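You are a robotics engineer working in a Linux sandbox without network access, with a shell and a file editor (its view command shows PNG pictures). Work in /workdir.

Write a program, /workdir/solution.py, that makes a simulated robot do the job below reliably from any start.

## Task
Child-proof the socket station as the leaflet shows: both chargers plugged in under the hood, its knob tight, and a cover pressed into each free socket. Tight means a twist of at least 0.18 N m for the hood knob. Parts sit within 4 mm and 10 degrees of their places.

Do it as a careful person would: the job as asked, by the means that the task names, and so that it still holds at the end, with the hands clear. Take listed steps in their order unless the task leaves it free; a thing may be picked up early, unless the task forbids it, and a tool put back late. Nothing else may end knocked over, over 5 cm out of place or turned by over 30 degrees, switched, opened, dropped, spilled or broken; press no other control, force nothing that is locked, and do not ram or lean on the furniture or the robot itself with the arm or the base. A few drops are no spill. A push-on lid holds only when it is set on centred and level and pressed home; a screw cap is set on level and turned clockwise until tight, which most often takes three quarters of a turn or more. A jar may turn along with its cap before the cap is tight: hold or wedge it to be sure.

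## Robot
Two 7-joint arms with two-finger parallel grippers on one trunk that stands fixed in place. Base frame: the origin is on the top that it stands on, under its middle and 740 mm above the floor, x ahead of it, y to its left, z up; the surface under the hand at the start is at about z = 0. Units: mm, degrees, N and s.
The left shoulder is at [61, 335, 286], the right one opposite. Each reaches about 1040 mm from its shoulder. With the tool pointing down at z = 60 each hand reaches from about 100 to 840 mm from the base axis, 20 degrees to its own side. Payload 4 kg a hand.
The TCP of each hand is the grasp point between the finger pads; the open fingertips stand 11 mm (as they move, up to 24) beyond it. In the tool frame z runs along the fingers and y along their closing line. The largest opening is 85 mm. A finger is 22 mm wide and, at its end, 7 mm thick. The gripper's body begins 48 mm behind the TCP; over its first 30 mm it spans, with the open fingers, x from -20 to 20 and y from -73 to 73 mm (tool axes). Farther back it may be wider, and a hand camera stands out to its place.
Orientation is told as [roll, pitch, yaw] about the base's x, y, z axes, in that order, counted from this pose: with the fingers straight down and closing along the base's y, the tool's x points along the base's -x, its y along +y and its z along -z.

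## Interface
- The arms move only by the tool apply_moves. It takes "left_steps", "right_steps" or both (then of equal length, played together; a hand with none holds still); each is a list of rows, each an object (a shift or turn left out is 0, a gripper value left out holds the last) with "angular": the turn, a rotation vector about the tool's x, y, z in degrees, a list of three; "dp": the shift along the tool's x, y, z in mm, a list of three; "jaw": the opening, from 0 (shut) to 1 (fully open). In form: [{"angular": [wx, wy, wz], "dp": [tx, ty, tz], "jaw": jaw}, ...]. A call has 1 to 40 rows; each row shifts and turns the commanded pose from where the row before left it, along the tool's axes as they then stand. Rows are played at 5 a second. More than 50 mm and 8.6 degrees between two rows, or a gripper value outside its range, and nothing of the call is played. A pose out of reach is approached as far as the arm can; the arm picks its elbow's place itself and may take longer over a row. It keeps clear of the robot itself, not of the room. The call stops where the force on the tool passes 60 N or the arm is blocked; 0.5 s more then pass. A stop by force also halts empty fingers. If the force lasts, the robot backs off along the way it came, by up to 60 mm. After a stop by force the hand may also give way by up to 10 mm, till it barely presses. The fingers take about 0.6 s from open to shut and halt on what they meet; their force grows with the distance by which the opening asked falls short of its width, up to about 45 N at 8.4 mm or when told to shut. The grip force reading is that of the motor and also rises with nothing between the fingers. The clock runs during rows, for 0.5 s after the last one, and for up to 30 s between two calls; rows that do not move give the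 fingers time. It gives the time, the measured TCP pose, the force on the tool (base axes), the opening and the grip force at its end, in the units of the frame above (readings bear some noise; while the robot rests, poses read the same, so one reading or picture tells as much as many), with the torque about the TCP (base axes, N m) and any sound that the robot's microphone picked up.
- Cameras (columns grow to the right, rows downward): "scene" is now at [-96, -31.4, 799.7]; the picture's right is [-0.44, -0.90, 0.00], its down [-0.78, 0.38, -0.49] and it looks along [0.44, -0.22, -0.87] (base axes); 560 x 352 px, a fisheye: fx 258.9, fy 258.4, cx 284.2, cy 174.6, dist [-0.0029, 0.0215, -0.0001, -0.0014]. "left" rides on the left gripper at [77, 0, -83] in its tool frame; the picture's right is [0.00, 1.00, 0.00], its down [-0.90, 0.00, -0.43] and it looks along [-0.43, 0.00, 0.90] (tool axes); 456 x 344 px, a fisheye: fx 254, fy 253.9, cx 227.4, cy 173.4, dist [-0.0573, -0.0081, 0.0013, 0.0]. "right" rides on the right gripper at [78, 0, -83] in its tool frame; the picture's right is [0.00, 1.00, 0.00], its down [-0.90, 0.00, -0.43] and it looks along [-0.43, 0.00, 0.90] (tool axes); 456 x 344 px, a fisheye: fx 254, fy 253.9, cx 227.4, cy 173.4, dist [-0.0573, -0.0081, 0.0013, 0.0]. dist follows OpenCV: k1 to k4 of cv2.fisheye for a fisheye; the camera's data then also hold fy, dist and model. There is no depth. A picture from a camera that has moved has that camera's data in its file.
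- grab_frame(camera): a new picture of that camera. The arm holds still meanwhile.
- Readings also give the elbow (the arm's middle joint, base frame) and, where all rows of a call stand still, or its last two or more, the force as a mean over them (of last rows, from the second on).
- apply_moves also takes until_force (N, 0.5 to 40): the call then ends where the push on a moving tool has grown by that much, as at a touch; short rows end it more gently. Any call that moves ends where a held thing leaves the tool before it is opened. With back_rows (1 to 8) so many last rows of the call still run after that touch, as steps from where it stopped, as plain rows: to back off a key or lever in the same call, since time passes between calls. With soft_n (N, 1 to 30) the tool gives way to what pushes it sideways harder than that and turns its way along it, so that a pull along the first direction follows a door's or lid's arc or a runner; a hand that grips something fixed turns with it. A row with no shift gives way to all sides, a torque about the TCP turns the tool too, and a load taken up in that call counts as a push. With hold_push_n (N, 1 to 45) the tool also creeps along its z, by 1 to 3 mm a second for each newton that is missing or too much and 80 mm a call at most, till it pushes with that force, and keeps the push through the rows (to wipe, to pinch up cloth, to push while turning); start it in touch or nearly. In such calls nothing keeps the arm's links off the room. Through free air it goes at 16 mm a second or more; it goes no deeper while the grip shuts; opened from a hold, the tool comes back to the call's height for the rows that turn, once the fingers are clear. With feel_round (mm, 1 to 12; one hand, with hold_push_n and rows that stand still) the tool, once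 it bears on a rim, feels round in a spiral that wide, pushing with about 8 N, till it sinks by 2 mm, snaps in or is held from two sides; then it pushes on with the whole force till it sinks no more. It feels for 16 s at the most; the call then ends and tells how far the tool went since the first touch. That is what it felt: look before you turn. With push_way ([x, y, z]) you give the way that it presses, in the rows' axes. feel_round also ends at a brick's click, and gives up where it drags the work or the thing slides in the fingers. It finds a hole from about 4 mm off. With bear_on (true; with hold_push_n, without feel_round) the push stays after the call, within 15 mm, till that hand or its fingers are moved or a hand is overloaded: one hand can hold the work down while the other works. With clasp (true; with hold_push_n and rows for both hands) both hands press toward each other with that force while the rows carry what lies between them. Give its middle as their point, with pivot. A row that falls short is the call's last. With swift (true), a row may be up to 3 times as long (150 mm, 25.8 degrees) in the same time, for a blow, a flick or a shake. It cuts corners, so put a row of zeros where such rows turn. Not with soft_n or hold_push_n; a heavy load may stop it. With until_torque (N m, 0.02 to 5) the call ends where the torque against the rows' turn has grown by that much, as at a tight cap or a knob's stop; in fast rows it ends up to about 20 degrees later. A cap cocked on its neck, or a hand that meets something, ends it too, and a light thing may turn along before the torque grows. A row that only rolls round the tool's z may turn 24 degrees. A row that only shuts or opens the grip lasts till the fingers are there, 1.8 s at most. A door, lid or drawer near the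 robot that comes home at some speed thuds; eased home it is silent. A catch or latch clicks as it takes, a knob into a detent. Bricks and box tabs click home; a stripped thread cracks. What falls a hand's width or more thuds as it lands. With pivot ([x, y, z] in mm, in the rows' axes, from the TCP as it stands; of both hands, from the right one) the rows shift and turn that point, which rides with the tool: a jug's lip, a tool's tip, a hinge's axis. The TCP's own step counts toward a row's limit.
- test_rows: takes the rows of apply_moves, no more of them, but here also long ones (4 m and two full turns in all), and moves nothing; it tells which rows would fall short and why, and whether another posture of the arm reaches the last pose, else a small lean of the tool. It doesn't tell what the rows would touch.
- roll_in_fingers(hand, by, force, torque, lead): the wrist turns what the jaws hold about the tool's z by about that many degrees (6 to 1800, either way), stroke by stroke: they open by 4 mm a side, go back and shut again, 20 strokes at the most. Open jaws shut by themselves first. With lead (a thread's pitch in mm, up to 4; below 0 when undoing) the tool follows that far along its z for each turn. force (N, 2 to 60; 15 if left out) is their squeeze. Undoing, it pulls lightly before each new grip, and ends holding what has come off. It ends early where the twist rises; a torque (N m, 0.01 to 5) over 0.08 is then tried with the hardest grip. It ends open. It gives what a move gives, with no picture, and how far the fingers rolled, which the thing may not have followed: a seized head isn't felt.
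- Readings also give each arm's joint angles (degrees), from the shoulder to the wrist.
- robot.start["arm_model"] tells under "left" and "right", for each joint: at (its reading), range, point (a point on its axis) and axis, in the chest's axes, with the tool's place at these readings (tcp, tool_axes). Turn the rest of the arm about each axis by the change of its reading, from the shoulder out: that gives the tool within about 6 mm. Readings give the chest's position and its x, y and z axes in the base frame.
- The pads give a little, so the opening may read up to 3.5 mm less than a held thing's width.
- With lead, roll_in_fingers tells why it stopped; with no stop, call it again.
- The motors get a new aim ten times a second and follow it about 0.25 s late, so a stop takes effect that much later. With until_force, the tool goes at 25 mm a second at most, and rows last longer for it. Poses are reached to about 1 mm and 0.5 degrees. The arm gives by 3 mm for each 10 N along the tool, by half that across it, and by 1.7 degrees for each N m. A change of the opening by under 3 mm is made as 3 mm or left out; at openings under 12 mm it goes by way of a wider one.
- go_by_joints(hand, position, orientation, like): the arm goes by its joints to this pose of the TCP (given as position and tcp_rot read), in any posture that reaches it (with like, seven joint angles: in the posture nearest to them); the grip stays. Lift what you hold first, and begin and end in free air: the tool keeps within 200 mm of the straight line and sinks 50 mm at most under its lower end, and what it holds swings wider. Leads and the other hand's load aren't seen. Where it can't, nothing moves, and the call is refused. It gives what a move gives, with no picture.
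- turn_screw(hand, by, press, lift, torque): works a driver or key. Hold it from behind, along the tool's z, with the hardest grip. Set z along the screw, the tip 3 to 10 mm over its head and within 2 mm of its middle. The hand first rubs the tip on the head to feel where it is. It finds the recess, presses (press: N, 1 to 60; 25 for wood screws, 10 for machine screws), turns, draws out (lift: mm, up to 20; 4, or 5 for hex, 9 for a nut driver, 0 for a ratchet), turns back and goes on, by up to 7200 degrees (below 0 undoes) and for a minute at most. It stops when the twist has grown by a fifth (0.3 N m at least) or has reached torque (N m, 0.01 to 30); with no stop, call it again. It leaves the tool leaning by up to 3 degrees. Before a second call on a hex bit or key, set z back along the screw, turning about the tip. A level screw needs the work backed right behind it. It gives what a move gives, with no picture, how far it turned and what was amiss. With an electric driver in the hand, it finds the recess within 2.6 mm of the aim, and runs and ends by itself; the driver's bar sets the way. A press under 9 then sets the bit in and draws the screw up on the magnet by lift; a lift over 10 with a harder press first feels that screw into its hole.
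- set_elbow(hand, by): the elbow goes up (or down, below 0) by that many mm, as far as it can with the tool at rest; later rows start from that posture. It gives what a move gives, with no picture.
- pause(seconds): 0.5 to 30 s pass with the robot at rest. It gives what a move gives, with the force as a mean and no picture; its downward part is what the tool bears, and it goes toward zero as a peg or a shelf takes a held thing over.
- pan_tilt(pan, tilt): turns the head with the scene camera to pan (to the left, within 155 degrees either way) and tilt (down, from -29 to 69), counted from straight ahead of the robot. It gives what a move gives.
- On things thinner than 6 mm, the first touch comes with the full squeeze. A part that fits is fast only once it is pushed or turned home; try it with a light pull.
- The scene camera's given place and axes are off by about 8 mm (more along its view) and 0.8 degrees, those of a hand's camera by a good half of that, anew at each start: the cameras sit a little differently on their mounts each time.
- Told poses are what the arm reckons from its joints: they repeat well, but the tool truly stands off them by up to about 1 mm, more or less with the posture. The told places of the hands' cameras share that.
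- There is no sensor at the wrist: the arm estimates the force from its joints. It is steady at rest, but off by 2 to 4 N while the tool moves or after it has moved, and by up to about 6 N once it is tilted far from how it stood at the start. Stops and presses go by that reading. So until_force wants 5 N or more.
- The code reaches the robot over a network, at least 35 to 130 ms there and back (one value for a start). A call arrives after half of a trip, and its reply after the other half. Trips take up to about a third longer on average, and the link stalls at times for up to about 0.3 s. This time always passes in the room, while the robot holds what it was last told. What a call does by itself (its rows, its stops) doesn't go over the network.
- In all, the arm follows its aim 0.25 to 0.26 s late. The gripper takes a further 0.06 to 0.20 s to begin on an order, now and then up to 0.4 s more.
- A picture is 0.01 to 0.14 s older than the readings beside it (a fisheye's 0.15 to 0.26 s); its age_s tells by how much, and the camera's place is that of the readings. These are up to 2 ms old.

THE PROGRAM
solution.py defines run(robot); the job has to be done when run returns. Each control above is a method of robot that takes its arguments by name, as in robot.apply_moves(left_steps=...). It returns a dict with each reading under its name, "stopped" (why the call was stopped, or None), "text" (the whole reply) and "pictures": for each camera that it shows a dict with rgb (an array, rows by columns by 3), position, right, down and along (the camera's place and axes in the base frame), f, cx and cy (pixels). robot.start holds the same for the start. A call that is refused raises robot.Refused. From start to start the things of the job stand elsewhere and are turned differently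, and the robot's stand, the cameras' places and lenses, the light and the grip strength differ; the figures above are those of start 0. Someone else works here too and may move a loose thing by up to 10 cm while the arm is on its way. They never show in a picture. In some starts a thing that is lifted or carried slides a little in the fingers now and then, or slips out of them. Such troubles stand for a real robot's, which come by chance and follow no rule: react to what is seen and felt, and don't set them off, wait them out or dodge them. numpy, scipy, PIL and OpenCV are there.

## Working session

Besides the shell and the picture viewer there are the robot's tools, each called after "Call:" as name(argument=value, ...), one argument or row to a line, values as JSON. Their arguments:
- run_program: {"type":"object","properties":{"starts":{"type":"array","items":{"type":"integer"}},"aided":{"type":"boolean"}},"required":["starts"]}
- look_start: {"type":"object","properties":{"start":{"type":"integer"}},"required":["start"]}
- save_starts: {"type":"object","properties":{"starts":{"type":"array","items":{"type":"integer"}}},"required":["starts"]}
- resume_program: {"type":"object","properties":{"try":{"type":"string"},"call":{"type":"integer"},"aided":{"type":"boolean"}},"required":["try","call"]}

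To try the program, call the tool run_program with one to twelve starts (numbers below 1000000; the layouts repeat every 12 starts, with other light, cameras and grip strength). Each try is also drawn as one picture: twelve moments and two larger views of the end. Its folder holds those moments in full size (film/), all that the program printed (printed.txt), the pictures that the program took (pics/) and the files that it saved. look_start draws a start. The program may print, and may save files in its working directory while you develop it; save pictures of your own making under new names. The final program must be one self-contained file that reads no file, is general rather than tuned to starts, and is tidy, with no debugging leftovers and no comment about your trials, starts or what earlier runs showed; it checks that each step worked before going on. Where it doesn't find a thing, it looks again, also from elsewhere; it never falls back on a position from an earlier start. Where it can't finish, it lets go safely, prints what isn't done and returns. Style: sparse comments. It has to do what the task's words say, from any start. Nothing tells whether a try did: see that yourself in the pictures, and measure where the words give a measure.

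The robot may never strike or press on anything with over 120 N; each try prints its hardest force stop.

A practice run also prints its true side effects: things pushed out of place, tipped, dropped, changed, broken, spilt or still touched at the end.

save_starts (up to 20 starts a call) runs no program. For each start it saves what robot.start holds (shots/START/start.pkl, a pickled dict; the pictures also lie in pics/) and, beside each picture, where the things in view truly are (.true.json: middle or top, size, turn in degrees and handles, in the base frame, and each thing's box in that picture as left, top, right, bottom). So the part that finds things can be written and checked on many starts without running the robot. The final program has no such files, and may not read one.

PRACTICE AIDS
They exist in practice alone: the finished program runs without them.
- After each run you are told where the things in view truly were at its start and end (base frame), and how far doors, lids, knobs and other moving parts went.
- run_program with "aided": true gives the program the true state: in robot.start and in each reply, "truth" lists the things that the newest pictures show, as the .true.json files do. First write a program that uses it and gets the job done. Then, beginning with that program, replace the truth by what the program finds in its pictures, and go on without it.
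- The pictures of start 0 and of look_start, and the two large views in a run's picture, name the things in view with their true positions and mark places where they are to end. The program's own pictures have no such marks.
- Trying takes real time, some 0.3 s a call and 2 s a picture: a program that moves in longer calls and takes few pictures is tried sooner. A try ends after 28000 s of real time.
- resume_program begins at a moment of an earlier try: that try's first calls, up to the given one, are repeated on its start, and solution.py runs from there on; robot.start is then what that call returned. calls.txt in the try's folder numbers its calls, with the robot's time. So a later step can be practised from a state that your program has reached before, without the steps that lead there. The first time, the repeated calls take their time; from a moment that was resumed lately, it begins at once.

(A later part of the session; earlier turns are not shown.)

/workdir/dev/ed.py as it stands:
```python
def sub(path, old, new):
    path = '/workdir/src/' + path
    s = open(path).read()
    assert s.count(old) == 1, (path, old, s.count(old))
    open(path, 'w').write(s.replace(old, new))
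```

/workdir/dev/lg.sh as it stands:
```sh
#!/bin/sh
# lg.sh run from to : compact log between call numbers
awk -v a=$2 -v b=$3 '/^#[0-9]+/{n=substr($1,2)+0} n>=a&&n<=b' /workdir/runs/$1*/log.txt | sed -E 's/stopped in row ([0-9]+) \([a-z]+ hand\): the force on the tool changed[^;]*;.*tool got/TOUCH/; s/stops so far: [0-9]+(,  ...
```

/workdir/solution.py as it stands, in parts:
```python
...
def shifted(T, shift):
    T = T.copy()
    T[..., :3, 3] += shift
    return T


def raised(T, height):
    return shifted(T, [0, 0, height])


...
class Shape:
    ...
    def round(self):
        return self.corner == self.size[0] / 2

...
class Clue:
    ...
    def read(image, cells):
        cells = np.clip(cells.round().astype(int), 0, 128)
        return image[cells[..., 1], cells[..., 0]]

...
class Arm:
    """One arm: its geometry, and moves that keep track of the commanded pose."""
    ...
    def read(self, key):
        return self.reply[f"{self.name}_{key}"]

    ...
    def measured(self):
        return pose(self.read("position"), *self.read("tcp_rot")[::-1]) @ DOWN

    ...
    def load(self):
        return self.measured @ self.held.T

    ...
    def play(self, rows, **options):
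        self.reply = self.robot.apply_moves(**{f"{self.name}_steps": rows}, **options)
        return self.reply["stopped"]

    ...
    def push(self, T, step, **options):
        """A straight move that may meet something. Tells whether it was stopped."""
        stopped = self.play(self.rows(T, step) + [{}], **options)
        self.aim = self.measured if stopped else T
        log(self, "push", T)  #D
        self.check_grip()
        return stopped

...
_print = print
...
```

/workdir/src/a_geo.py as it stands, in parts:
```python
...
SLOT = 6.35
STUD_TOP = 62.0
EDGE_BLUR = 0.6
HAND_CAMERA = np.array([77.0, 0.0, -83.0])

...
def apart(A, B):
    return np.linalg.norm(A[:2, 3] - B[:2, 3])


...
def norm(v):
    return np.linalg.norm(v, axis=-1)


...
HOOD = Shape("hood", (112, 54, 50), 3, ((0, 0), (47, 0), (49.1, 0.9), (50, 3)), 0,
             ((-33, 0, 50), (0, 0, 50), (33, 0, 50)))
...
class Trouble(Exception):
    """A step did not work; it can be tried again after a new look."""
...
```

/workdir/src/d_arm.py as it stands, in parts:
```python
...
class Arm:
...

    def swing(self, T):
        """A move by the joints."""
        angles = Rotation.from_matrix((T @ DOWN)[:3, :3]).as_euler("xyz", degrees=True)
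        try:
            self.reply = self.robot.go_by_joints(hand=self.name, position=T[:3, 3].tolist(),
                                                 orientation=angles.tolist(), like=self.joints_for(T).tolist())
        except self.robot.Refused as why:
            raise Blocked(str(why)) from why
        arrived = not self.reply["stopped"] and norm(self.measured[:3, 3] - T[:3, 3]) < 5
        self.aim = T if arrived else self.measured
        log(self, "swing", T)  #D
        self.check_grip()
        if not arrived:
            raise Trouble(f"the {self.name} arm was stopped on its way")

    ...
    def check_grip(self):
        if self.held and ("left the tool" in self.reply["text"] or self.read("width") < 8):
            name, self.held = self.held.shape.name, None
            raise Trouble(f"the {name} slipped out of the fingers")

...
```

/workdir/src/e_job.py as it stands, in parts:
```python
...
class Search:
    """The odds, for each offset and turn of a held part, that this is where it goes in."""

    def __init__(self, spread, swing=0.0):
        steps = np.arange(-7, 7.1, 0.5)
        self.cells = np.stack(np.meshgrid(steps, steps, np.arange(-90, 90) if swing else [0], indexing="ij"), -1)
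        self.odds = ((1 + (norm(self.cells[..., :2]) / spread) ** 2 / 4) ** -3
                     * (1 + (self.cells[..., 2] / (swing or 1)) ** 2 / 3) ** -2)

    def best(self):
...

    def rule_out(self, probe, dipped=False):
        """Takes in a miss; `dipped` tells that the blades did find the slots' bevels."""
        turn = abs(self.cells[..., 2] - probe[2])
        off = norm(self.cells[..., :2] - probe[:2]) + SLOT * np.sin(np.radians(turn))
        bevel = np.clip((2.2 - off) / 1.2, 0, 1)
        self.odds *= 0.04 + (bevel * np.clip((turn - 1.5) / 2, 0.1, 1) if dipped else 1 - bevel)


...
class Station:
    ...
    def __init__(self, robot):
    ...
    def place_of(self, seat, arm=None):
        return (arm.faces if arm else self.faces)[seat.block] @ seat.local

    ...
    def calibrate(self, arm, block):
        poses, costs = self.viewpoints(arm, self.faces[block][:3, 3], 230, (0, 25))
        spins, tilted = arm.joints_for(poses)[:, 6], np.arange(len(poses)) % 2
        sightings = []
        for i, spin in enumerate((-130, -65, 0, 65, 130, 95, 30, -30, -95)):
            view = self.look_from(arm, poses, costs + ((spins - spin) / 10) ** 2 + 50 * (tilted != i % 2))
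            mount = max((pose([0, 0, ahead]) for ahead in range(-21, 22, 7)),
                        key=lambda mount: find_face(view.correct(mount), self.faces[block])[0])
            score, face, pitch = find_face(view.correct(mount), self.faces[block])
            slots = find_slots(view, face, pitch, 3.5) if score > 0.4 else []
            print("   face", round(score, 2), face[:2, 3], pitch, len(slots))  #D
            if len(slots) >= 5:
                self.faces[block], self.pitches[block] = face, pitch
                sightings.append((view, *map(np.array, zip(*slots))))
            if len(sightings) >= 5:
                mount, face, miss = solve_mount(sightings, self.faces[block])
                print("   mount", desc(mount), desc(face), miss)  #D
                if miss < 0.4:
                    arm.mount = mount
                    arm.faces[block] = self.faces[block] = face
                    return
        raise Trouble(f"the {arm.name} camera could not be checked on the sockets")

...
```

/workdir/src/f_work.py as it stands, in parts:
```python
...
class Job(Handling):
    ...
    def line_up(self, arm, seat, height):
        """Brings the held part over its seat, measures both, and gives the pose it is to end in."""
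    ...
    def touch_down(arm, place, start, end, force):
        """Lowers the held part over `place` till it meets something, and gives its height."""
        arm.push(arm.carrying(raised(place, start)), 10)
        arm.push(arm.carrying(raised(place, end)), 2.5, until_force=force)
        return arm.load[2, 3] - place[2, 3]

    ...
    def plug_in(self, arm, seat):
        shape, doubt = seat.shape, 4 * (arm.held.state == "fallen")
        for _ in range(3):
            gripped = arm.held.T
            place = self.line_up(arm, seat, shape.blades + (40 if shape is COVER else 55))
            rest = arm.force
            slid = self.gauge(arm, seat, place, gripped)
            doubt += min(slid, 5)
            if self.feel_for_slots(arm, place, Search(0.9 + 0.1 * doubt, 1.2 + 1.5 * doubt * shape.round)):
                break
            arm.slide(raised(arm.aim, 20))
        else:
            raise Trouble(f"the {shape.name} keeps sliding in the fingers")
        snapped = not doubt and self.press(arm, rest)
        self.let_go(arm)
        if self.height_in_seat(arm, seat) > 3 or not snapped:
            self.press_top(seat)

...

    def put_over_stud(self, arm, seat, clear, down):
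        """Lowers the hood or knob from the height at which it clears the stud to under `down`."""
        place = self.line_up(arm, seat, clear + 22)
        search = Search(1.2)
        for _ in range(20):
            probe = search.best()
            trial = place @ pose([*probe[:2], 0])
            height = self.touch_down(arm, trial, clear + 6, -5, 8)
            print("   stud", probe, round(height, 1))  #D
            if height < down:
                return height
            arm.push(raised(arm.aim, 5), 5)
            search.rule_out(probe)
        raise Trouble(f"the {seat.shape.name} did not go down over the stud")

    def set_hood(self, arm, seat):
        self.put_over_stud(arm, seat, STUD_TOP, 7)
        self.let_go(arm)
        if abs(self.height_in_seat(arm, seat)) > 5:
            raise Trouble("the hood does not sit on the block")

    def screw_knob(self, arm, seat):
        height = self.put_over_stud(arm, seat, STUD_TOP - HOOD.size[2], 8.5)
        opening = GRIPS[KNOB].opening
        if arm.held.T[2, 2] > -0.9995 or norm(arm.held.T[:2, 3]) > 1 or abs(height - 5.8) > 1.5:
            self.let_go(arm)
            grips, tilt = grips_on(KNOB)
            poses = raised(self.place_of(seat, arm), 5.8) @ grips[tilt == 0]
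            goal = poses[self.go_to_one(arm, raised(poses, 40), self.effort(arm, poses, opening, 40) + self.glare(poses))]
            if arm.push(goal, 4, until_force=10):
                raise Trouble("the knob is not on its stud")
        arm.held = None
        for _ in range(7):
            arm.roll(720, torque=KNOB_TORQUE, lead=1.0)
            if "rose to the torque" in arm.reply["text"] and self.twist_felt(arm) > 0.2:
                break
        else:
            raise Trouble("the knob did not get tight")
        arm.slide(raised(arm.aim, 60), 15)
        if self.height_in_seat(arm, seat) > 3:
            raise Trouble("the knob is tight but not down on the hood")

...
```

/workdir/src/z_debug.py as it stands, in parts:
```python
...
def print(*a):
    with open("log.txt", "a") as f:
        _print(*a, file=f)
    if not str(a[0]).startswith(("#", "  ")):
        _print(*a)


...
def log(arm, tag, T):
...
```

```bash
cd /workdir && sed -i 's/for ahead in range(-21, 22, 7))/for ahead in range(-28, 29, 7))/' src/e_job.py && cat dev/t13.py && python3 dev/t13.py 029_start110 63 64 65 73 74 75; grep "mount\|block\|face " runs/029_start110/log.txt | head -16 | tr -s ' ' | cut -c1-150; dev/lg.sh 029_start110 505 540 170 | grep -v "swing\|loose" | head -50
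```

```text
exec(open('/workdir/dev/lib.py').read())
import sys
run=glob.glob('/workdir/runs/'+sys.argv[1]+'*')[0]
SH={s.name:s for s in (COVER,CHARGER,HOOD,KNOB)}
ims=[]
for i in map(int,sys.argv[2:]):
    d=load(f'{run}/p{i:03d}.pkl')
    im=np.clip(255*(d['pic']['rgb']/255)**.8,0,255).astype(np.uint8)[...,::-1].copy()
    if d['cam']!='scene':
        v=View(d['pic'],tool(d['read'],d['cam']),d['mount'][d['cam']])
        for h,(nm,T) in d['held'].items():
            for p in outline(v,SH[nm],tool(d['read'],h)@T)[1]: cv2.circle(im,(int(p[0]*16),int(p[1]*16)),8,(0,255,0),-1,cv2.LINE_AA,4)
        im=im[::-1,::-1].copy()
    cv2.putText(im,f"{i} {d['cam']}",(3,14),0,.5,(0,255,255),1)
    ims.append(im)
sheet(ims,min(3,len(ims)))
 face 0.78 [ 273.32 -207.85] 30 8
 face 0.76 [ 271.39 -211.85] 30 8
 face 0.79 [ 269.67 -210.96] 30 8
 face 0.77 [ 268.59 -210.83] 30 8
 face 0.6 [ 269.78 -206.57] 30 8
 mount [-2.57 2.53 -3.4 0.06 0.15 0.07] [ 270.91 -208.98 34. 0. 0. -0.34] 0.03304665662768258
 block 0.73 [270.46 90.11 34. 0. 0. -0.36] 34 8
 face 0.72 [269.22 91.13] 34 8
 face 0.58 [270.2 86.09] 34 8
 face 0.65 [270.24 85.93] 34 8
 face 0.62 [272.26 85.97] 34 8
 face 0.42 [273.65 90.65] 34 8
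 mount [-0.6 -2.78 2.85 0.07 -0.06 -0.02] [271.32 88.77 34. 0. 0. -0.52] 0.03405281950560379
 block 0.79 [ 270.29 -210.01 34. 0. 0. -0.44] 30 8
 in hand [-0.35 0.11 0.28 -0. 0.92 0. ] face [-0.5 0.34 0.03] 5
 in hand [-0.15 -0.02 -0.27 -0. 0.43 0. ] face [-0.38 -0.43 -0.02] 5
#505 look l pic 71
 study knob pic 71 [260.77 -54.83 10.26] [260.4 -55.76 0.02 -0.68 0.02 167.61] 0.92 
 plan knob [260.4 -55.76] [271.63 122.77] [4.83 5.83]
#506 801s jaw l [286. -69. 84. 0. -35. 150.] err [0.2 0.4 -0. ] [-0. -0.1 0.1] F [-0. 0. 2.] w 44.0 q [-0. 66. -18.]
 grip [-0. 0.02 28.9 0. -6. 90. ] 4.831883725994943
#509 look l pic 72
 stand knob [260.69 -55.16 0.02 -0.68 0.02 167.61] 0.91 
#511 810s push l [261. -56. 74. 0. -5. -102.] err [-0.2 0.4 -0. ] [0. 0.1 0.1] F [-0. 0. 0.] w 44.0 q [1. 111. -130.]
#512 813s push l [261. -56. 29. 0. -5. -102.] err [0.1 -0.1 -0.1] [-0.1 0.1 0.1] F [1. -1. 3.] w 44.0 q [1. 113. -129.]
#513 814s jaw l [261. -56. 29. 0. -5. -102.] err [0.2 -0.3 0.2] [-0.1 0.1 0.1] F [2. -1. 2.] w 29.4 q [1. 113. -129.]
#514 816s push l [261. -56. 53. 0. -5. -102.] err [0.1 -0.5 -0.5] [-0.1 0.1 0.1] F [0. -0. -2.] w 29.4 q [1. 112. -129.]
#515 817s push l [261. -56. 93. 0. -5. -102.] err [-0.4 -0.3 -0. ] [-0.1 0.1 0.1] F [-0. 0. -3.] w 29.4 q [3. 110. -130.]
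#516 818s push l [261. -56. 130. 0. -5. -102.] err [-0.1 -0.3 -0.1] [-0.1 0.1 0.1] F [0. -2. -3.] w 29.4 q [2. 108. -132.]
#519 look l pic 73
 in hand [0.13 3.86 -3.42 1.68 -0. -0. ] face [0. 0. -0.] 0
#520 826s push l [274. 124. 134. 0. -4. 180.] err [-0.3 -0.2 -0.3] [-0. 0.1 -0.1] F [0. -3. 0.] w 29.4 q [-2. 125. -38.]
#521 828s push l [274. 124. 111. 0. -4. 180.] err [0.3 -0.4 13.7] [-0. 0.1 -0.1] F [-1. -2. 2.] w 29.4 q [-2. 126. -38.] TOUCH
 stud [0. 0. 0.] 8.7
#522 829s push l [274. 124. 130. 0. -4. 180.] err [-0.1 0.2 0.2] [0. 0. 0.] F [0. -1. -2.] w 29.4 q [-2. 126. -38.]
#523 830s push l [274. 122. 134. 0. -4. 180.] err [0. 0.4 0.2] [-0. 0.1 -0.1] F [1. -1. -1.] w 29.4 q [-2. 125. -38.]
#524 832s push l [274. 122. 111. 0. -4. 180.] err [0.1 0.2 13.7] [-0. 0.1 -0.1] F [1. -1. 2.] w 29.4 q [-2. 126. -38.] TOUCH
 stud [-1.5 -1. 0. ] 8.7
#525 833s push l [275. 123. 130. 0. -4. 180.] err [-0.4 0.4 0. ] [0. 0. 0.] F [1. -1. 0.] w 29.4 q [-2. 126. -38.]
#526 834s push l [273. 125. 134. 0. -4. 180.] err [0.3 0.3 0. ] [-0. -0.4 -0.1] F [0. -0. 0.] w 29.4 q [-2. 125. -37.]
#527 836s push l [273. 125. 111. 0. -4. 180.] err [0.2 -0.2 13.7] [-0. -0.4 -0.1] F [0. -0. 3.] w 29.4 q [-2. 126. -37.] TOUCH
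 stud [1.5 1. 0. ] 8.7
#528 837s push l [273. 125. 130. 0. -5. 180.] err [-0.1 0.1 0.1] [-0. 0.1 0. ] F [2. -1. -2.] w 29.4 q [-2. 126. -38.]
#529 838s push l [272. 123. 134. 0. -4. 180.] err [0.3 0.6 0.4] [-0. 0.2 -0.1] F [1. 1. -3.] w 29.4 q [-2. 126. -38.]
#530 840s push l [272. 123. 111. 0. -4. 180.] err [0.3 0.1 13.5] [-0. 0.1 -0.1] F [1. -0. 0.] w 29.4 q [-2. 126. -38.] TOUCH
 stud [-1. 1.5 0. ] 8.5
#531 841s push l [272. 123. 130. 0. -4. 180.] err [-0.8 0.2 -0.3] [0. 0. 0.] F [3. -0. -2.] w 29.4 q [-2. 126. -38.]
#532 842s push l [275. 125. 134. 0. -4. 180.] err [-0.7 -0. 0.2] [-0. 0.2 -0.1] F [1. -1. -1.] w 29.4 q [-2. 125. -38.]
#533 844s push l [275. 125. 111. 0. -4. 180.] err [-0.2 -0.3 13.4] [-0. 0.1 -0.1] F [1. 0. 1.] w 29.4 q [-2. 126. -38.] TOUCH
 stud [1. -1.5 0. ] 8.4
#534 845s jaw l [275. 125. 125. 0. -4. 180.] err [0. -0.1 0. ] [0. 0. 0.] F [1. 0. 0.] w 44.3 q [-2. 126. -38.]
#535 847s push l [275. 125. 185. 0. -4. 180.] err [-0.1 0.7 0.3] [0. 0.1 0. ] F [0. -1. -1.] w 44.3 q [-2. 121. -39.]
#537 855s push l [271. 124. 118. 0. 0. 90.] err [2.8 -0.7 5. ] [0.5 0.2 -0.3] F [2. -1. 1.] w 44.3 q [-2. 129. 45.] TOUCH
Setback: the knob is not on its stud.
#538 856s push l [274. 123. 150. -0. 0. 90.] err [-0.5 0.1 0.4] [-0.1 0. 0. ] F [1. 0. -3.] w 44.3 q [-2. 127. 45.]
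```

View /workdir/dev/v1.png

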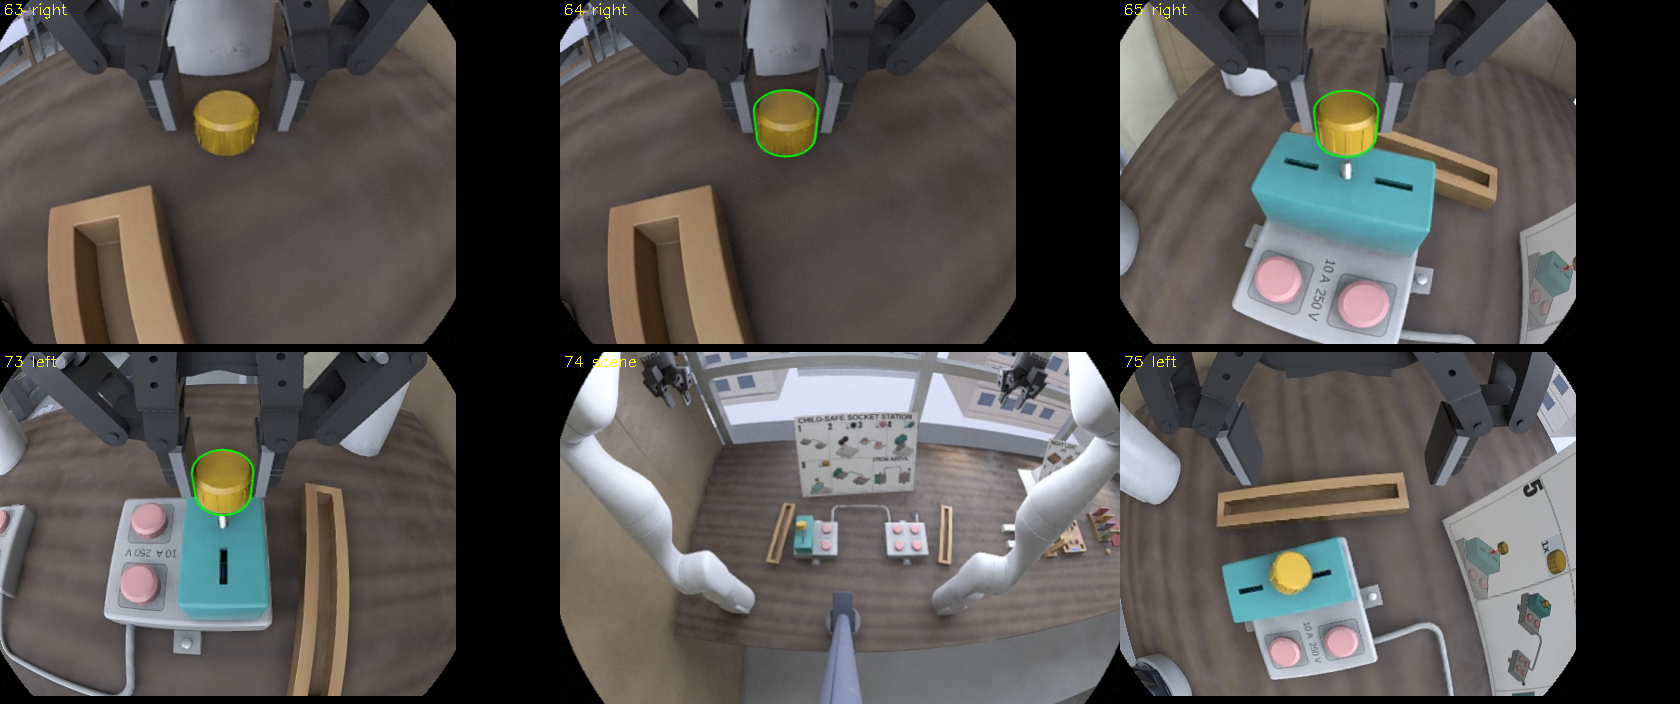

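```bash
cd /workdir && for d in runs/018* runs/02[5-9]*; do echo -n "${d##*/}: "; grep "^   stud \[" $d/log.txt | awk '{printf "%s ", $NF}'; echo; done | cut -c1-150; grep -n "" runs/029_start110/calls.txt | sed -n '403,410p' | cut -c1-150; ls runs/029_start110/s*.pkl; cat dev/t14.py
```

```text
018_start12: -1.0 5.8 
018_start2: -0.3 11.5 6.0 
018_start3: 0.1 11.3 11.9 11.8 5.8 
018_start9: -0.4 5.9 
025_start20: 
025_start22: 0.9 4.8 
025_start25: 
025_start27: 0.6 5.2 
026_start0: -0.6 5.7 
026_start12: -0.9 5.8 
026_start13: -0.7 4.8 
026_start15: -0.5 6.3 
026_start17: -0.7 5.7 
026_start3: -0.5 5.0 
026_start5: -0.8 5.1 
027_start20: 1.1 6.3 
027_start25: 
027_start28: -0.3 5.4 
027_start30: 0.0 
028_start21: 
028_start23: 1.3 10.3 11.5 11.3 11.2 11.3 11.3 11.3 11.4 11.3 11.1 11.3 11.3 11.0 11.2 11.2 11.2 11.1 5.0 
028_start25: -0.9 12.3 12.9 7.0 
028_start26: 2.0 3.6 
029_start100: 
029_start101: -0.2 6.1 
029_start102: -0.7 6.5 
029_start103: -0.4 11.7 12.1 6.3 
029_start104: -0.1 4.5 
029_start105: -0.8 6.2 
029_start106: 1.0 5.8 
029_start107: -0.0 11.0 11.5 11.4 5.5 
029_start108: -0.6 5.4 
029_start109: -0.7 4.8 
029_start110: -1.1 12.5 11.3 12.3 12.3 12.3 12.5 12.5 12.4 12.3 12.2 12.4 12.0 12.1 12.1 12.2 12.3 11.9 11.9 12.1 12.1 8.7 8.7 8.7 8.5 8.4 7.3 7.2 
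029_start111: -0.2 6.1 
403:403 641.6 s apply_moves
404:404 642.8 s apply_moves
405:405 645.2 s go_by_joints
406:406 646.3 s pause
407:407 646.4 s grab_frame
408:408 647.6 s apply_moves
409:409 649.4 s apply_moves
410:410 650.4 s apply_moves
runs/029_start110/s0467.pkl
runs/029_start110/s0537.pkl
runs/029_start110/s0610.pkl
exec(open('/workdir/dev/lib.py').read())
SH={s.name:s for s in (COVER,CHARGER,HOOD,KNOB,RAIL,LEAFLET)}
class R: pass
def restore(f):
    d=load(f); r=R(); r.start=d['start']; j=Job(r)
    j.faces,j.pitches=d['faces'],d['pitches']; j.lay_out_seats()
    for s,x in zip(j.seats,d['filled']): s.filled=x
    j.loose=[Thing(SH[n],*T) for n,*T in d['loose']]; j.rails=[Thing(RAIL,*T) for n,*T in d['rails']]
    j.leaflet=Thing(LEAFLET,d['leaflet'][0][1]) if d['leaflet'] else None
    for a,(m,fa,p,aim,held,b) in zip(j.arms,d['arms']): a.mount,a.faces,a.parked,a.aim,a.bias=m,fa,p,aim,b
    return j
if __name__=='__main__':
    j=restore('runs/023_start22/s0227.pkl')
    t=j.loose[-1]; print(t.shape.name,desc(t.T)); t.state='fallen'
    g,tilt=holds_on(t)
    for a in j.arms:
        P=t.T@g
        gp=j.gaps(P,hand_spheres(43))
        names=[o.shape.name for o in j.obstacles()]
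        for i in range(len(g)):
            print(a.name,desc(P[i]@DOWN).round(),'strain',a.strain(P[i]).round(1),a.strain(raised(P[i],70)).round(1),'gap',gp[i].min().round(1),names[gp[i].argmin()],'pass',take_over_costs(CHARGER,g[i]).min().round(1))
```

```bash
cd /workdir && cat > dev/e_feel.py <<'EOF'


def run(robot):
    import pickle
    robot.start = {**pickle.load(open("/workdir/runs/029_start110/s0467.pkl", "rb"))["start"], **robot.pause(seconds=0.5)}
    arm = Arm(robot, "right")
    home = arm.aim.copy()
    for off in ((0, 0), (-1.5, 0), (2, 2), (-4, 1), (-2, -3), (-2, 0.5)):
        start = shifted(home, [*off, 0])
        start[2, 3] = 131
        arm.push(start, 10)
        arm.push(raised(start, -23), 2.5, until_force=8)
        a = arm.measured
        t = arm.reply["time"]
        arm.play([{}] * 3, hold_push_n=10, feel_round=6, push_way=(a[:3, :3].T @ [0, 0, -1]).tolist())
        arm.aim = arm.measured
        _print(off, a[:3, 3], "->", arm.measured[:3, 3], arm.force, arm.read("width"), round(arm.reply["time"] - t), [l for l in arm.reply["text"].split("\n") if not l.startswith(("left", "right", "time", "chest", "head"))])
        arm.push(raised(arm.aim, 14), 3)
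    arm.push(home, 10)
    robot.grab_frame(camera="right")
EOF
cat src/*.py dev/e_feel.py > solution.py
```

```text
(no output)
```

Call:
resume_program(
  try="029_start110",
  call=406,
)

```text
start 110: the program ran to its end; ended at 707 s after 27 calls; force stops 0; side effects: bar knob is still touched; picture: runs/030_start110/film.png
truly, at the start (base frame, mm): charger hood middle [353.0, 349.0, 25.0], turned -108.0 degrees; wall charger middle [382.0, 201.0, 34.0], turned -99.0 degrees; wall charger middle [326.0, 209.0, 34.0], turned -99.0 degrees; socket cover middle [271.0, 218.0, 21.0], turned -99.0 degrees; socket cover middle [216.0, 227.0, 21.0], turned -99.0 degrees; socket cover middle [378.0, -379.0, 21.0], turned -102.0 degrees; socket cover middle [323.0, -368.0, 21.0], turned -102.0 degrees; socket cover middle [269.0, -356.0, 21.0], turned -102.0 degrees; socket cover middle [214.0, -344.0, 21.0], turned -102.0 degrees; hood knob middle [157.0, 296.0, 9.0], turned 157.0 degrees; socket leaflet middle [565.0, -49.0, 133.0], turned -85.0 degrees; plug rail middle [299.0, 214.0, 11.0], turned -99.0 degrees; plug rail middle [296.0, -362.0, 11.0], turned -102.0 degrees
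truly, at the end (base frame, mm): charger hood middle [270.0, 123.0, 59.0], turned -90.0 degrees; wall charger middle [300.0, 123.0, 46.0], turned 180.0 degrees; wall charger middle [240.0, 123.0, 46.0], turned -1.0 degrees; socket cover middle [300.0, -240.0, 33.0], turned 0.0 degrees; socket cover middle [300.0, 55.0, 33.0], turned 0.0 degrees; socket cover middle [300.0, -180.0, 33.0], turned 1.0 degrees; socket cover middle [240.0, 55.0, 33.0], turned -180.0 degrees; socket cover middle [240.0, -240.0, 33.0], turned 0.0 degrees; socket cover middle [240.0, -180.0, 33.0], turned 0.0 degrees; hood knob middle [270.0, 125.0, 126.0], turned 108.0 degrees; plug rail middle [299.0, 214.0, 11.0], turned -99.0 degrees; socket leaflet middle [565.0, -49.0, 133.0], turned -85.0 degrees
(0, 0) [271.6 122.6 125.7] -> [271.8 121.3 119.9] [ 0.3 -0.5  1.1] 30.1 4 ['the right tool went since the first touch: [0.0, -0.9, -5.7]', 'stopped in row 3 (right hand): it sank and bears again, or is held from two sides; the commanded pose is now the measured one']
(-1.5, 0) [269.8 122.7 126. ] -> [271.7 121.5 119.6] [0.6 0.5 1.5] 30.1 4 ['the right tool went since the first touch: [1.7, -1.6, -6.2]', 'stopped in row 3 (right hand): it sank and bears again, or is held from two sides; the commanded pose is now the measured one']
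(2, 2) [274.1 124.4 125.7] -> [271.5 121.4 119.7] [2.2 1.  0.6] 30.1 7 ['the right tool went since the first touch: [-2.3, -3.0, -6.0]', 'stopped in row 3 (right hand): it sank and bears again, or is held from two sides; the commanded pose is now the measured one']
(-4, 1) [267.7 123.3 125.9] -> [271.6 121.1 119.8] [1.4 0.3 1. ] 30.1 7 ['the right tool went since the first touch: [3.7, -2.2, -5.9]', 'stopped in row 3 (right hand): it sank and bears again, or is held from two sides; the commanded pose is now the measured one']
(-2, -3) [270.1 119.7 125.7] -> [271.4 121.3 119.8] [ 1.9  0.7 -0.4] 30.1 4 ['the right tool went since the first touch: [1.3, 1.3, -5.9]', 'stopped in row 3 (right hand): it sank and bears again, or is held from two sides; the commanded pose is now the measured one']
(-2, 0.5) [270.2 123.  126.2] -> [271.7 120.9 120. ] [2.4 1.4 0. ] 30.1 4 ['the right tool went since the first touch: [1.5, -2.0, -5.9]', 'stopped in row 3 (right hand): it sank and bears again, or is held from two sides; the commanded pose is now the measured one']
```

```bash
cd /workdir && for d in runs/026_start3 runs/026_start5 runs/029_start10[1239]; do echo "== $d"; awk '/^   plan/{p=$0} /^   grip/{g=$0} /^   in hand/{h=$0} /^   gauge/{ga=$0; s=""; k=0} /^   probe/{k++; s=s" "$0} /^   sits/{if(k>4){print p; print g; print h; print ga; gsub(/ +probe/,";",s); print s}; k=0}' $d/log.txt | sed -E 's/ +/ /g; s/\[ /[/g; s/\. / /g' | cut -c1-640; done
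```

```text
== runs/026_start3
 plan cover [235.22 239 ] [240.76 56.21] [14.28 8.75]
 grip [-0 -0.09 26.02 0 -6 90 ] 8.745474863980427
 in hand [-0.12 0 -1.4 -0 0 0 ] face [0.11 -0.06 0.03] 4
 gauge miss 0.9 slid 2.3 tipped 0.0
; [0 0 0.] 1.1 1.1; [-1 -1 -2.] 0.1 0.1; [1 1 2.] 0.2 0.2; [-1.5 1 2 ] 0.2 0.2; [1.5 -1 -2 ] 1.1 1.1; [0 -1 7.] 0.4 0.4; [0 1 -7.] 2.7 3.0; [0 1 -11.] 0.3 0.3; [0 2 -3.] 0.4 0.4; [0 0 -11.] 8.3 8.3
== runs/026_start5
 plan cover [151.01 205.56] [300.31 55.18] [18.57 8.77]
 grip [0 0.09 26.02 0 6 90 ] 8.774062985330271
 in hand [-0.01 -0 -3.59 -0 0 -0 ] face [0.02 0.12 -0.01] 2
 gauge miss 1.1 slid 4.7 tipped 0.0
; [0 0 0.] 1.4 1.4; [0 0 -4.] 0.9 0.9; [0 0 5.] 0.7 0.7; [-1 0 3.] 0.1 0.1; [1 0 -4.] 2.3 2.4; [1 0 3.] -0.2 -0.2; [0.5 0 -9 ] 4.9 8.6
 plan cover [324.41 -401.17] [299.93 -179.76] [15.36 9.21]
 grip [-0 -0.09 26.02 0 -6 90 ] 9.211927524705537
 in hand [-0.36 0 -1.05 0 0 -0 ] face [-0.28 -0.52 -0.07] 5
 gauge miss 1.2 slid 2.2 tipped 0.0
; [0 0 0.] 1.0 1.0; [-1 -1 -2.] 0.3 0.3; [1 1 2.] 0.5 0.5; [-1.5 1 2 ] 0.5 0.5; [1.5 -1 -2 ] 0.2 0.2; [0 -1.5 5 ] 0.5 0.5; [0 1.5 -5 ] 0.5 0.5; [0 0.5 10 ] 0.6 0.6; [0 -0.5 -10 ] 8.9 8.9
== runs/029_start101
 plan cover [150.72 205.53] [300.15 -179.83] [18.58 8.87]
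 grip [0 0.09 26.02 0 -6 -90 ] 8.86811017626798
 in hand [0.07 -0 -2.03 -0 0 -0 ] face [0.22 -0.14 -0.07] 5
 gauge miss 0.9 slid 2.9 tipped 0.0
; [0 0 0.] 1.3 1.3; [0 0 -4.] 2.1 2.1; [0 0 4.] 0.3 0.3; [0 0 -8.] 3.0 3.2; [0 0 -4.] 2.3 2.3; [0 0 -11.] 8.4 8.4
== runs/029_start102
 plan cover [354.37 -344.58] [299.64 -180.05] [12.05 8.83]
 grip [-0 -0.09 26.02 0 -6 90 ] 8.831043858099754
 in hand [-0.13 0 0 0 0 -0 ] face [-0.23 0.26 -0.05] 5
 gauge miss 1.3 slid 1.3 tipped 0.0
; [0 0 0.] 0.1 0.1; [-1.5 0 0 ] 0.2 0.2; [1.5 0 0 ] 2.0 2.0; [1.5 0 -4 ] 0.3 0.3; [1 0 4.] 0.7 0.7; [1 -1.5 -2 ] 0.5 0.5; [1 1.5 -2 ] 2.8 2.8; [1 1.5 2 ] 1.5 1.5; [1 1 -5.] 8.6 8.6
 plan cover [230.51 217.12] [299.37 54.05] [14.07 9.72]
 grip [-0 -0.09 26.02 0 -6 90 ] 9.717864642437242
 in hand [0.11 0 0.19 -0 0 0 ] face [0.39 -0.02 0.01] 2
 gauge miss 1.9 slid 1.7 tipped 0.0
; [0 0 0.] 1.1 1.1; [-1.5 0 0 ] -0.1 -0.1; [1.5 0 0 ] 0.6 0.6; [0 -2 0.] 0.2 0.2; [0 2 0.] 0.2 0.2; [0 0 -8.] 5.0 8.9
== runs/029_start103
 plan cover [192.29 209.36] [300.77 55.22] [16.8 8.77]
 grip [0 0.09 26.02 0 6 90 ] 8.770785377956285
 in hand [0.06 0 -0.35 -0 0 -0 ] face [0.11 -0.21 -0.01] 4
 gauge miss 0.8 slid 1.1 tipped 0.0
; [0 0 0.] 0.3 0.3; [-1 -1 0.] 0.2 0.2; [1 1 0.] -0.2 -0.2; [-1.5 1 0 ] -0.1 -0.1; [1.5 -1 0 ] 0.0 0.0; [0 -2.5 0 ] 0.3 0.3; [0 2.5 0 ] -0.1 -0.1; [0 0 -7.] 0.4 0.4; [3 0.5 0 ] 0.1 0.1; [-3 -0.5 0 ] -0.0 -0.0; [0 0 8.] 2.4 2.5; [0 0 12.] 5.1 9.0
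== runs/029_start109
 plan cover [232.59 223.46] [241.05 54.98] [13.66 8.72]
 grip [-0 -0.09 26.02 0 6 -90 ] 8.723710832820181
 in hand [-0.23 -0 -0.05 0 0 0 ] face [-0.05 -0.37 0.01] 4
 gauge miss 0.0 slid 0.1 tipped 0.0
; [0 0 0.] 0.9 0.9; [-1 -1 0.] 1.3 1.3; [-1 -1 0.] -0.1 -0.1; [-1 1 0.] 0.6 0.6; [1 -1 0.] 1.5 1.5; [0.5 -1 -3 ] 0.1 0.1; [1.5 0 1 ] -0.0 -0.0; [0 -1.5 3 ] 0.1 0.1; [1 2 0.] 0.1 0.1; [2 -2 0.] 0.2 0.2; [-2.5 -0.5 0 ] 0.1 0.1; [-1 -2.5 0 ] 0.3 0.3; [-1.5 2.5 0 ] 0.2 0.2; [3 0.5 0 ] 0.1 0.1; [0 -0.5 5 ] 0.1 0.1; [-1 -0.5 -5 ] 2.5 2.6; [-1 -0.5 -9 ] 0.3 0.3; [-1.5 0 3 ] 0.2 0.2; [0.5 -1 -4 ] 2.5 2.7; [0.5 -0.5 -8 ] 0.2 0.2; [1 -2 0.] 0.3 0.3; [0 0 -1.] 2.1 2.1; [0 -0.5 3 ] 1.3 1.3; [0 0 -2.] 2.2 2.3; [0 -0.5 -7 ] 5.1 5.5
```

```bash
cd /workdir && sed -i 's/for off in .*/for off in ((0, -1.4), (0, -1.4), (0, -3.5), (6, 3), (0, 9), (0, -1.4)):/' dev/e_feel.py && cat src/*.py dev/e_feel.py > solution.py
```

```text
(no output)
```

Call:
resume_program(
  try="029_start110",
  call=406,
)

```text
start 110: the program ran to its end; ended at 747 s after 27 calls; force stops 0; side effects: bar knob is still touched; picture: runs/031_start110/film.png
truly, at the start (base frame, mm): charger hood middle [353.0, 349.0, 25.0], turned -108.0 degrees; wall charger middle [382.0, 201.0, 34.0], turned -99.0 degrees; wall charger middle [326.0, 209.0, 34.0], turned -99.0 degrees; socket cover middle [271.0, 218.0, 21.0], turned -99.0 degrees; socket cover middle [216.0, 227.0, 21.0], turned -99.0 degrees; socket cover middle [378.0, -379.0, 21.0], turned -102.0 degrees; socket cover middle [323.0, -368.0, 21.0], turned -102.0 degrees; socket cover middle [269.0, -356.0, 21.0], turned -102.0 degrees; socket cover middle [214.0, -344.0, 21.0], turned -102.0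 degrees; hood knob middle [157.0, 296.0, 9.0], turned 157.0 degrees; socket leaflet middle [565.0, -49.0, 133.0], turned -85.0 degrees; plug rail middle [299.0, 214.0, 11.0], turned -99.0 degrees; plug rail middle [296.0, -362.0, 11.0], turned -102.0 degrees
truly, at the end (base frame, mm): charger hood middle [270.0, 123.0, 59.0], turned -90.0 degrees; wall charger middle [300.0, 123.0, 46.0], turned 180.0 degrees; wall charger middle [240.0, 123.0, 46.0], turned -1.0 degrees; socket cover middle [300.0, -240.0, 33.0], turned 0.0 degrees; socket cover middle [300.0, 55.0, 33.0], turned 0.0 degrees; socket cover middle [300.0, -180.0, 33.0], turned 1.0 degrees; socket cover middle [240.0, 55.0, 33.0], turned -180.0 degrees; socket cover middle [240.0, -240.0, 33.0], turned 0.0 degrees; socket cover middle [240.0, -180.0, 33.0], turned 0.0 degrees; hood knob middle [270.0, 124.0, 127.0], turned 109.0 degrees; plug rail middle [299.0, 214.0, 11.0], turned -99.0 degrees; socket leaflet middle [565.0, -49.0, 133.0], turned -85.0 degrees
(0, -1.4) [271.5 121.4 120.1] -> [271.6 121.2 119.6] [ 0.  -3.2 11.1] 30.1 17 ['the right tool went since the first touch: [0.1, -0.3, -0.5]']
(0, -1.4) [271.6 121.7 119.7] -> [271.6 121.5 119.5] [0.9 0.4 0. ] 30.1 10 ['the right tool went since the first touch: [0.0, -0.2, -0.2]', 'stopped in row 3 (right hand): it sank and bears again, or is held from two sides; the commanded pose is now the measured one']
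(0, -3.5) [272.1 118.7 125.3] -> [271.7 121.3 119.4] [ 1.  -0.3  0. ] 30.1 4 ['the right tool went since the first touch: [-0.6, 2.4, -5.9]', 'stopped in row 3 (right hand): it sank and bears again, or is held from two sides; the commanded pose is now the measured one']
(6, 3) [278.2 125.7 125.7] -> [276.8 119.4 125.4] [3.8 0.1 7.6] 30.1 17 ['the right tool went since the first touch: [-1.3, -6.3, 0.0]']
(0, 9) [268.8 130.7 125.4] -> [267.6 124.8 125.4] [ 2.6 -0.7  5.9] 30.1 17 ['the right tool went since the first touch: [-1.2, -6.1, 0.0]']
(0, -1.4) [268.7 119.5 125.6] -> [271.7 121.4 119.4] [0.7 0.8 1.4] 30.1 6 ['the right tool went since the first touch: [2.9, 1.5, -6.1]', 'stopped in row 3 (right hand): it sank and bears again, or is held from two sides; the commanded pose is now the measured one']
```

```bash
cd /workdir && python3 - <<'EOF'
exec(open('/workdir/dev/ed.py').read())
s=open('/workdir/src/f_work.py').read()
a=s.index("    def put_over_stud(self"); b=s.index("    def set_hood(self")
s=s[:a]+'''    def put_over_stud(self, arm, seat, clear):
        """Lowers the hood or knob from the height at which it clears the stud, and feels for the
        hole unless it goes all the way down. Gives its height."""
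        place = self.line_up(arm, seat, clear + 22)
        for offset in ((0, 0, 0), (5, 0, 0), (-5, 0, 0), (0, 5, 0), (0, -5, 0)):
            found = self.touch_down(arm, shifted(place, offset), clear + 6, -5, 8) < 3 or arm.feel_round(6)
            height = arm.load[2, 3] - place[2, 3]
            print("   stud", offset, found, round(height, 1))  #D
            if found and height < 10:
                return height
            arm.push(raised(arm.aim, 14), 5)
        raise Trouble(f"the {seat.shape.name} did not go down over the stud")

'''+s[b:]
open('/workdir/src/f_work.py','w').write(s)
sub('f_work.py',"self.put_over_stud(arm, seat, STUD_TOP, 7)","self.put_over_stud(arm, seat, STUD_TOP)")
sub('f_work.py',"self.put_over_stud(arm, seat, STUD_TOP - HOOD.size[2], 8.5)","self.put_over_stud(arm, seat, STUD_TOP - HOOD.size[2])")
sub('f_work.py',"abs(height - 5.8) > 1.5","abs(height - THREAD) > 1.5")
sub('f_work.py',"raised(self.place_of(seat, arm), 5.8)","raised(self.place_of(seat, arm), THREAD)")
sub('a_geo.py',"STUD_TOP = 62.0\n","STUD_TOP = 62.0\nTHREAD = 5.8\n")
sub('d_arm.py','''    def swing(self, T):''','''    def feel_round(self, reach):
        """Presses down and feels round in a spiral. Tells whether the load sank or is caught in a hole."""
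        before = self.measured
        stopped = self.play([{}] * 3, hold_push_n=10, feel_round=reach, push_way=(-before[2, :3]).tolist())
        self.aim = self.measured
        log(self, "feel", before)  #D
        self.check_grip()
        return "it sank" in stopped if stopped else apart(before, self.aim) < reach / 3

    def swing(self, T):''')
sub('e_job.py','''    def __init__(self, spread, swing=0.0):
        steps = np.arange(-7, 7.1, 0.5)
        self.cells = np.stack(np.meshgrid(steps, steps, np.arange(-90, 90) if swing else [0], indexing="ij"), -1)
        self.odds = ((1 + (norm(self.cells[..., :2]) / spread) ** 2 / 4) ** -3
                     * (1 + (self.cells[..., 2] / (swing or 1)) ** 2 / 3) ** -2)
''','''    def __init__(self, spread, swing):
        steps = np.arange(-7, 7.1, 0.5)
        self.cells = np.stack(np.meshgrid(steps, steps, np.arange(-90, 90), indexing="ij"), -1)
        self.odds = ((1 + (norm(self.cells[..., :2]) / spread) ** 2 / 4) ** -3
                     * (1 + (self.cells[..., 2] / swing) ** 2 / 3) ** -2)
''')
sub('e_job.py',"def rule_out(self, probe, dipped=False):","def rule_out(self, probe, dipped):")
sub('f_work.py',"Search(0.9 + 0.1 * doubt, 1.2 + 1.5 * doubt * shape.round)","Search(0.9 + 0.1 * doubt, 1.2 + (1.5 + 1.5 * doubt) * shape.round)")
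EOF
./build.sh; python3 - <<'EOF'
import pickle
d=pickle.load(open('/workdir/runs/029_start110/p065.pkl','rb')); print(repr(d['read']['stopped']))
EOF
```

```text
None
```

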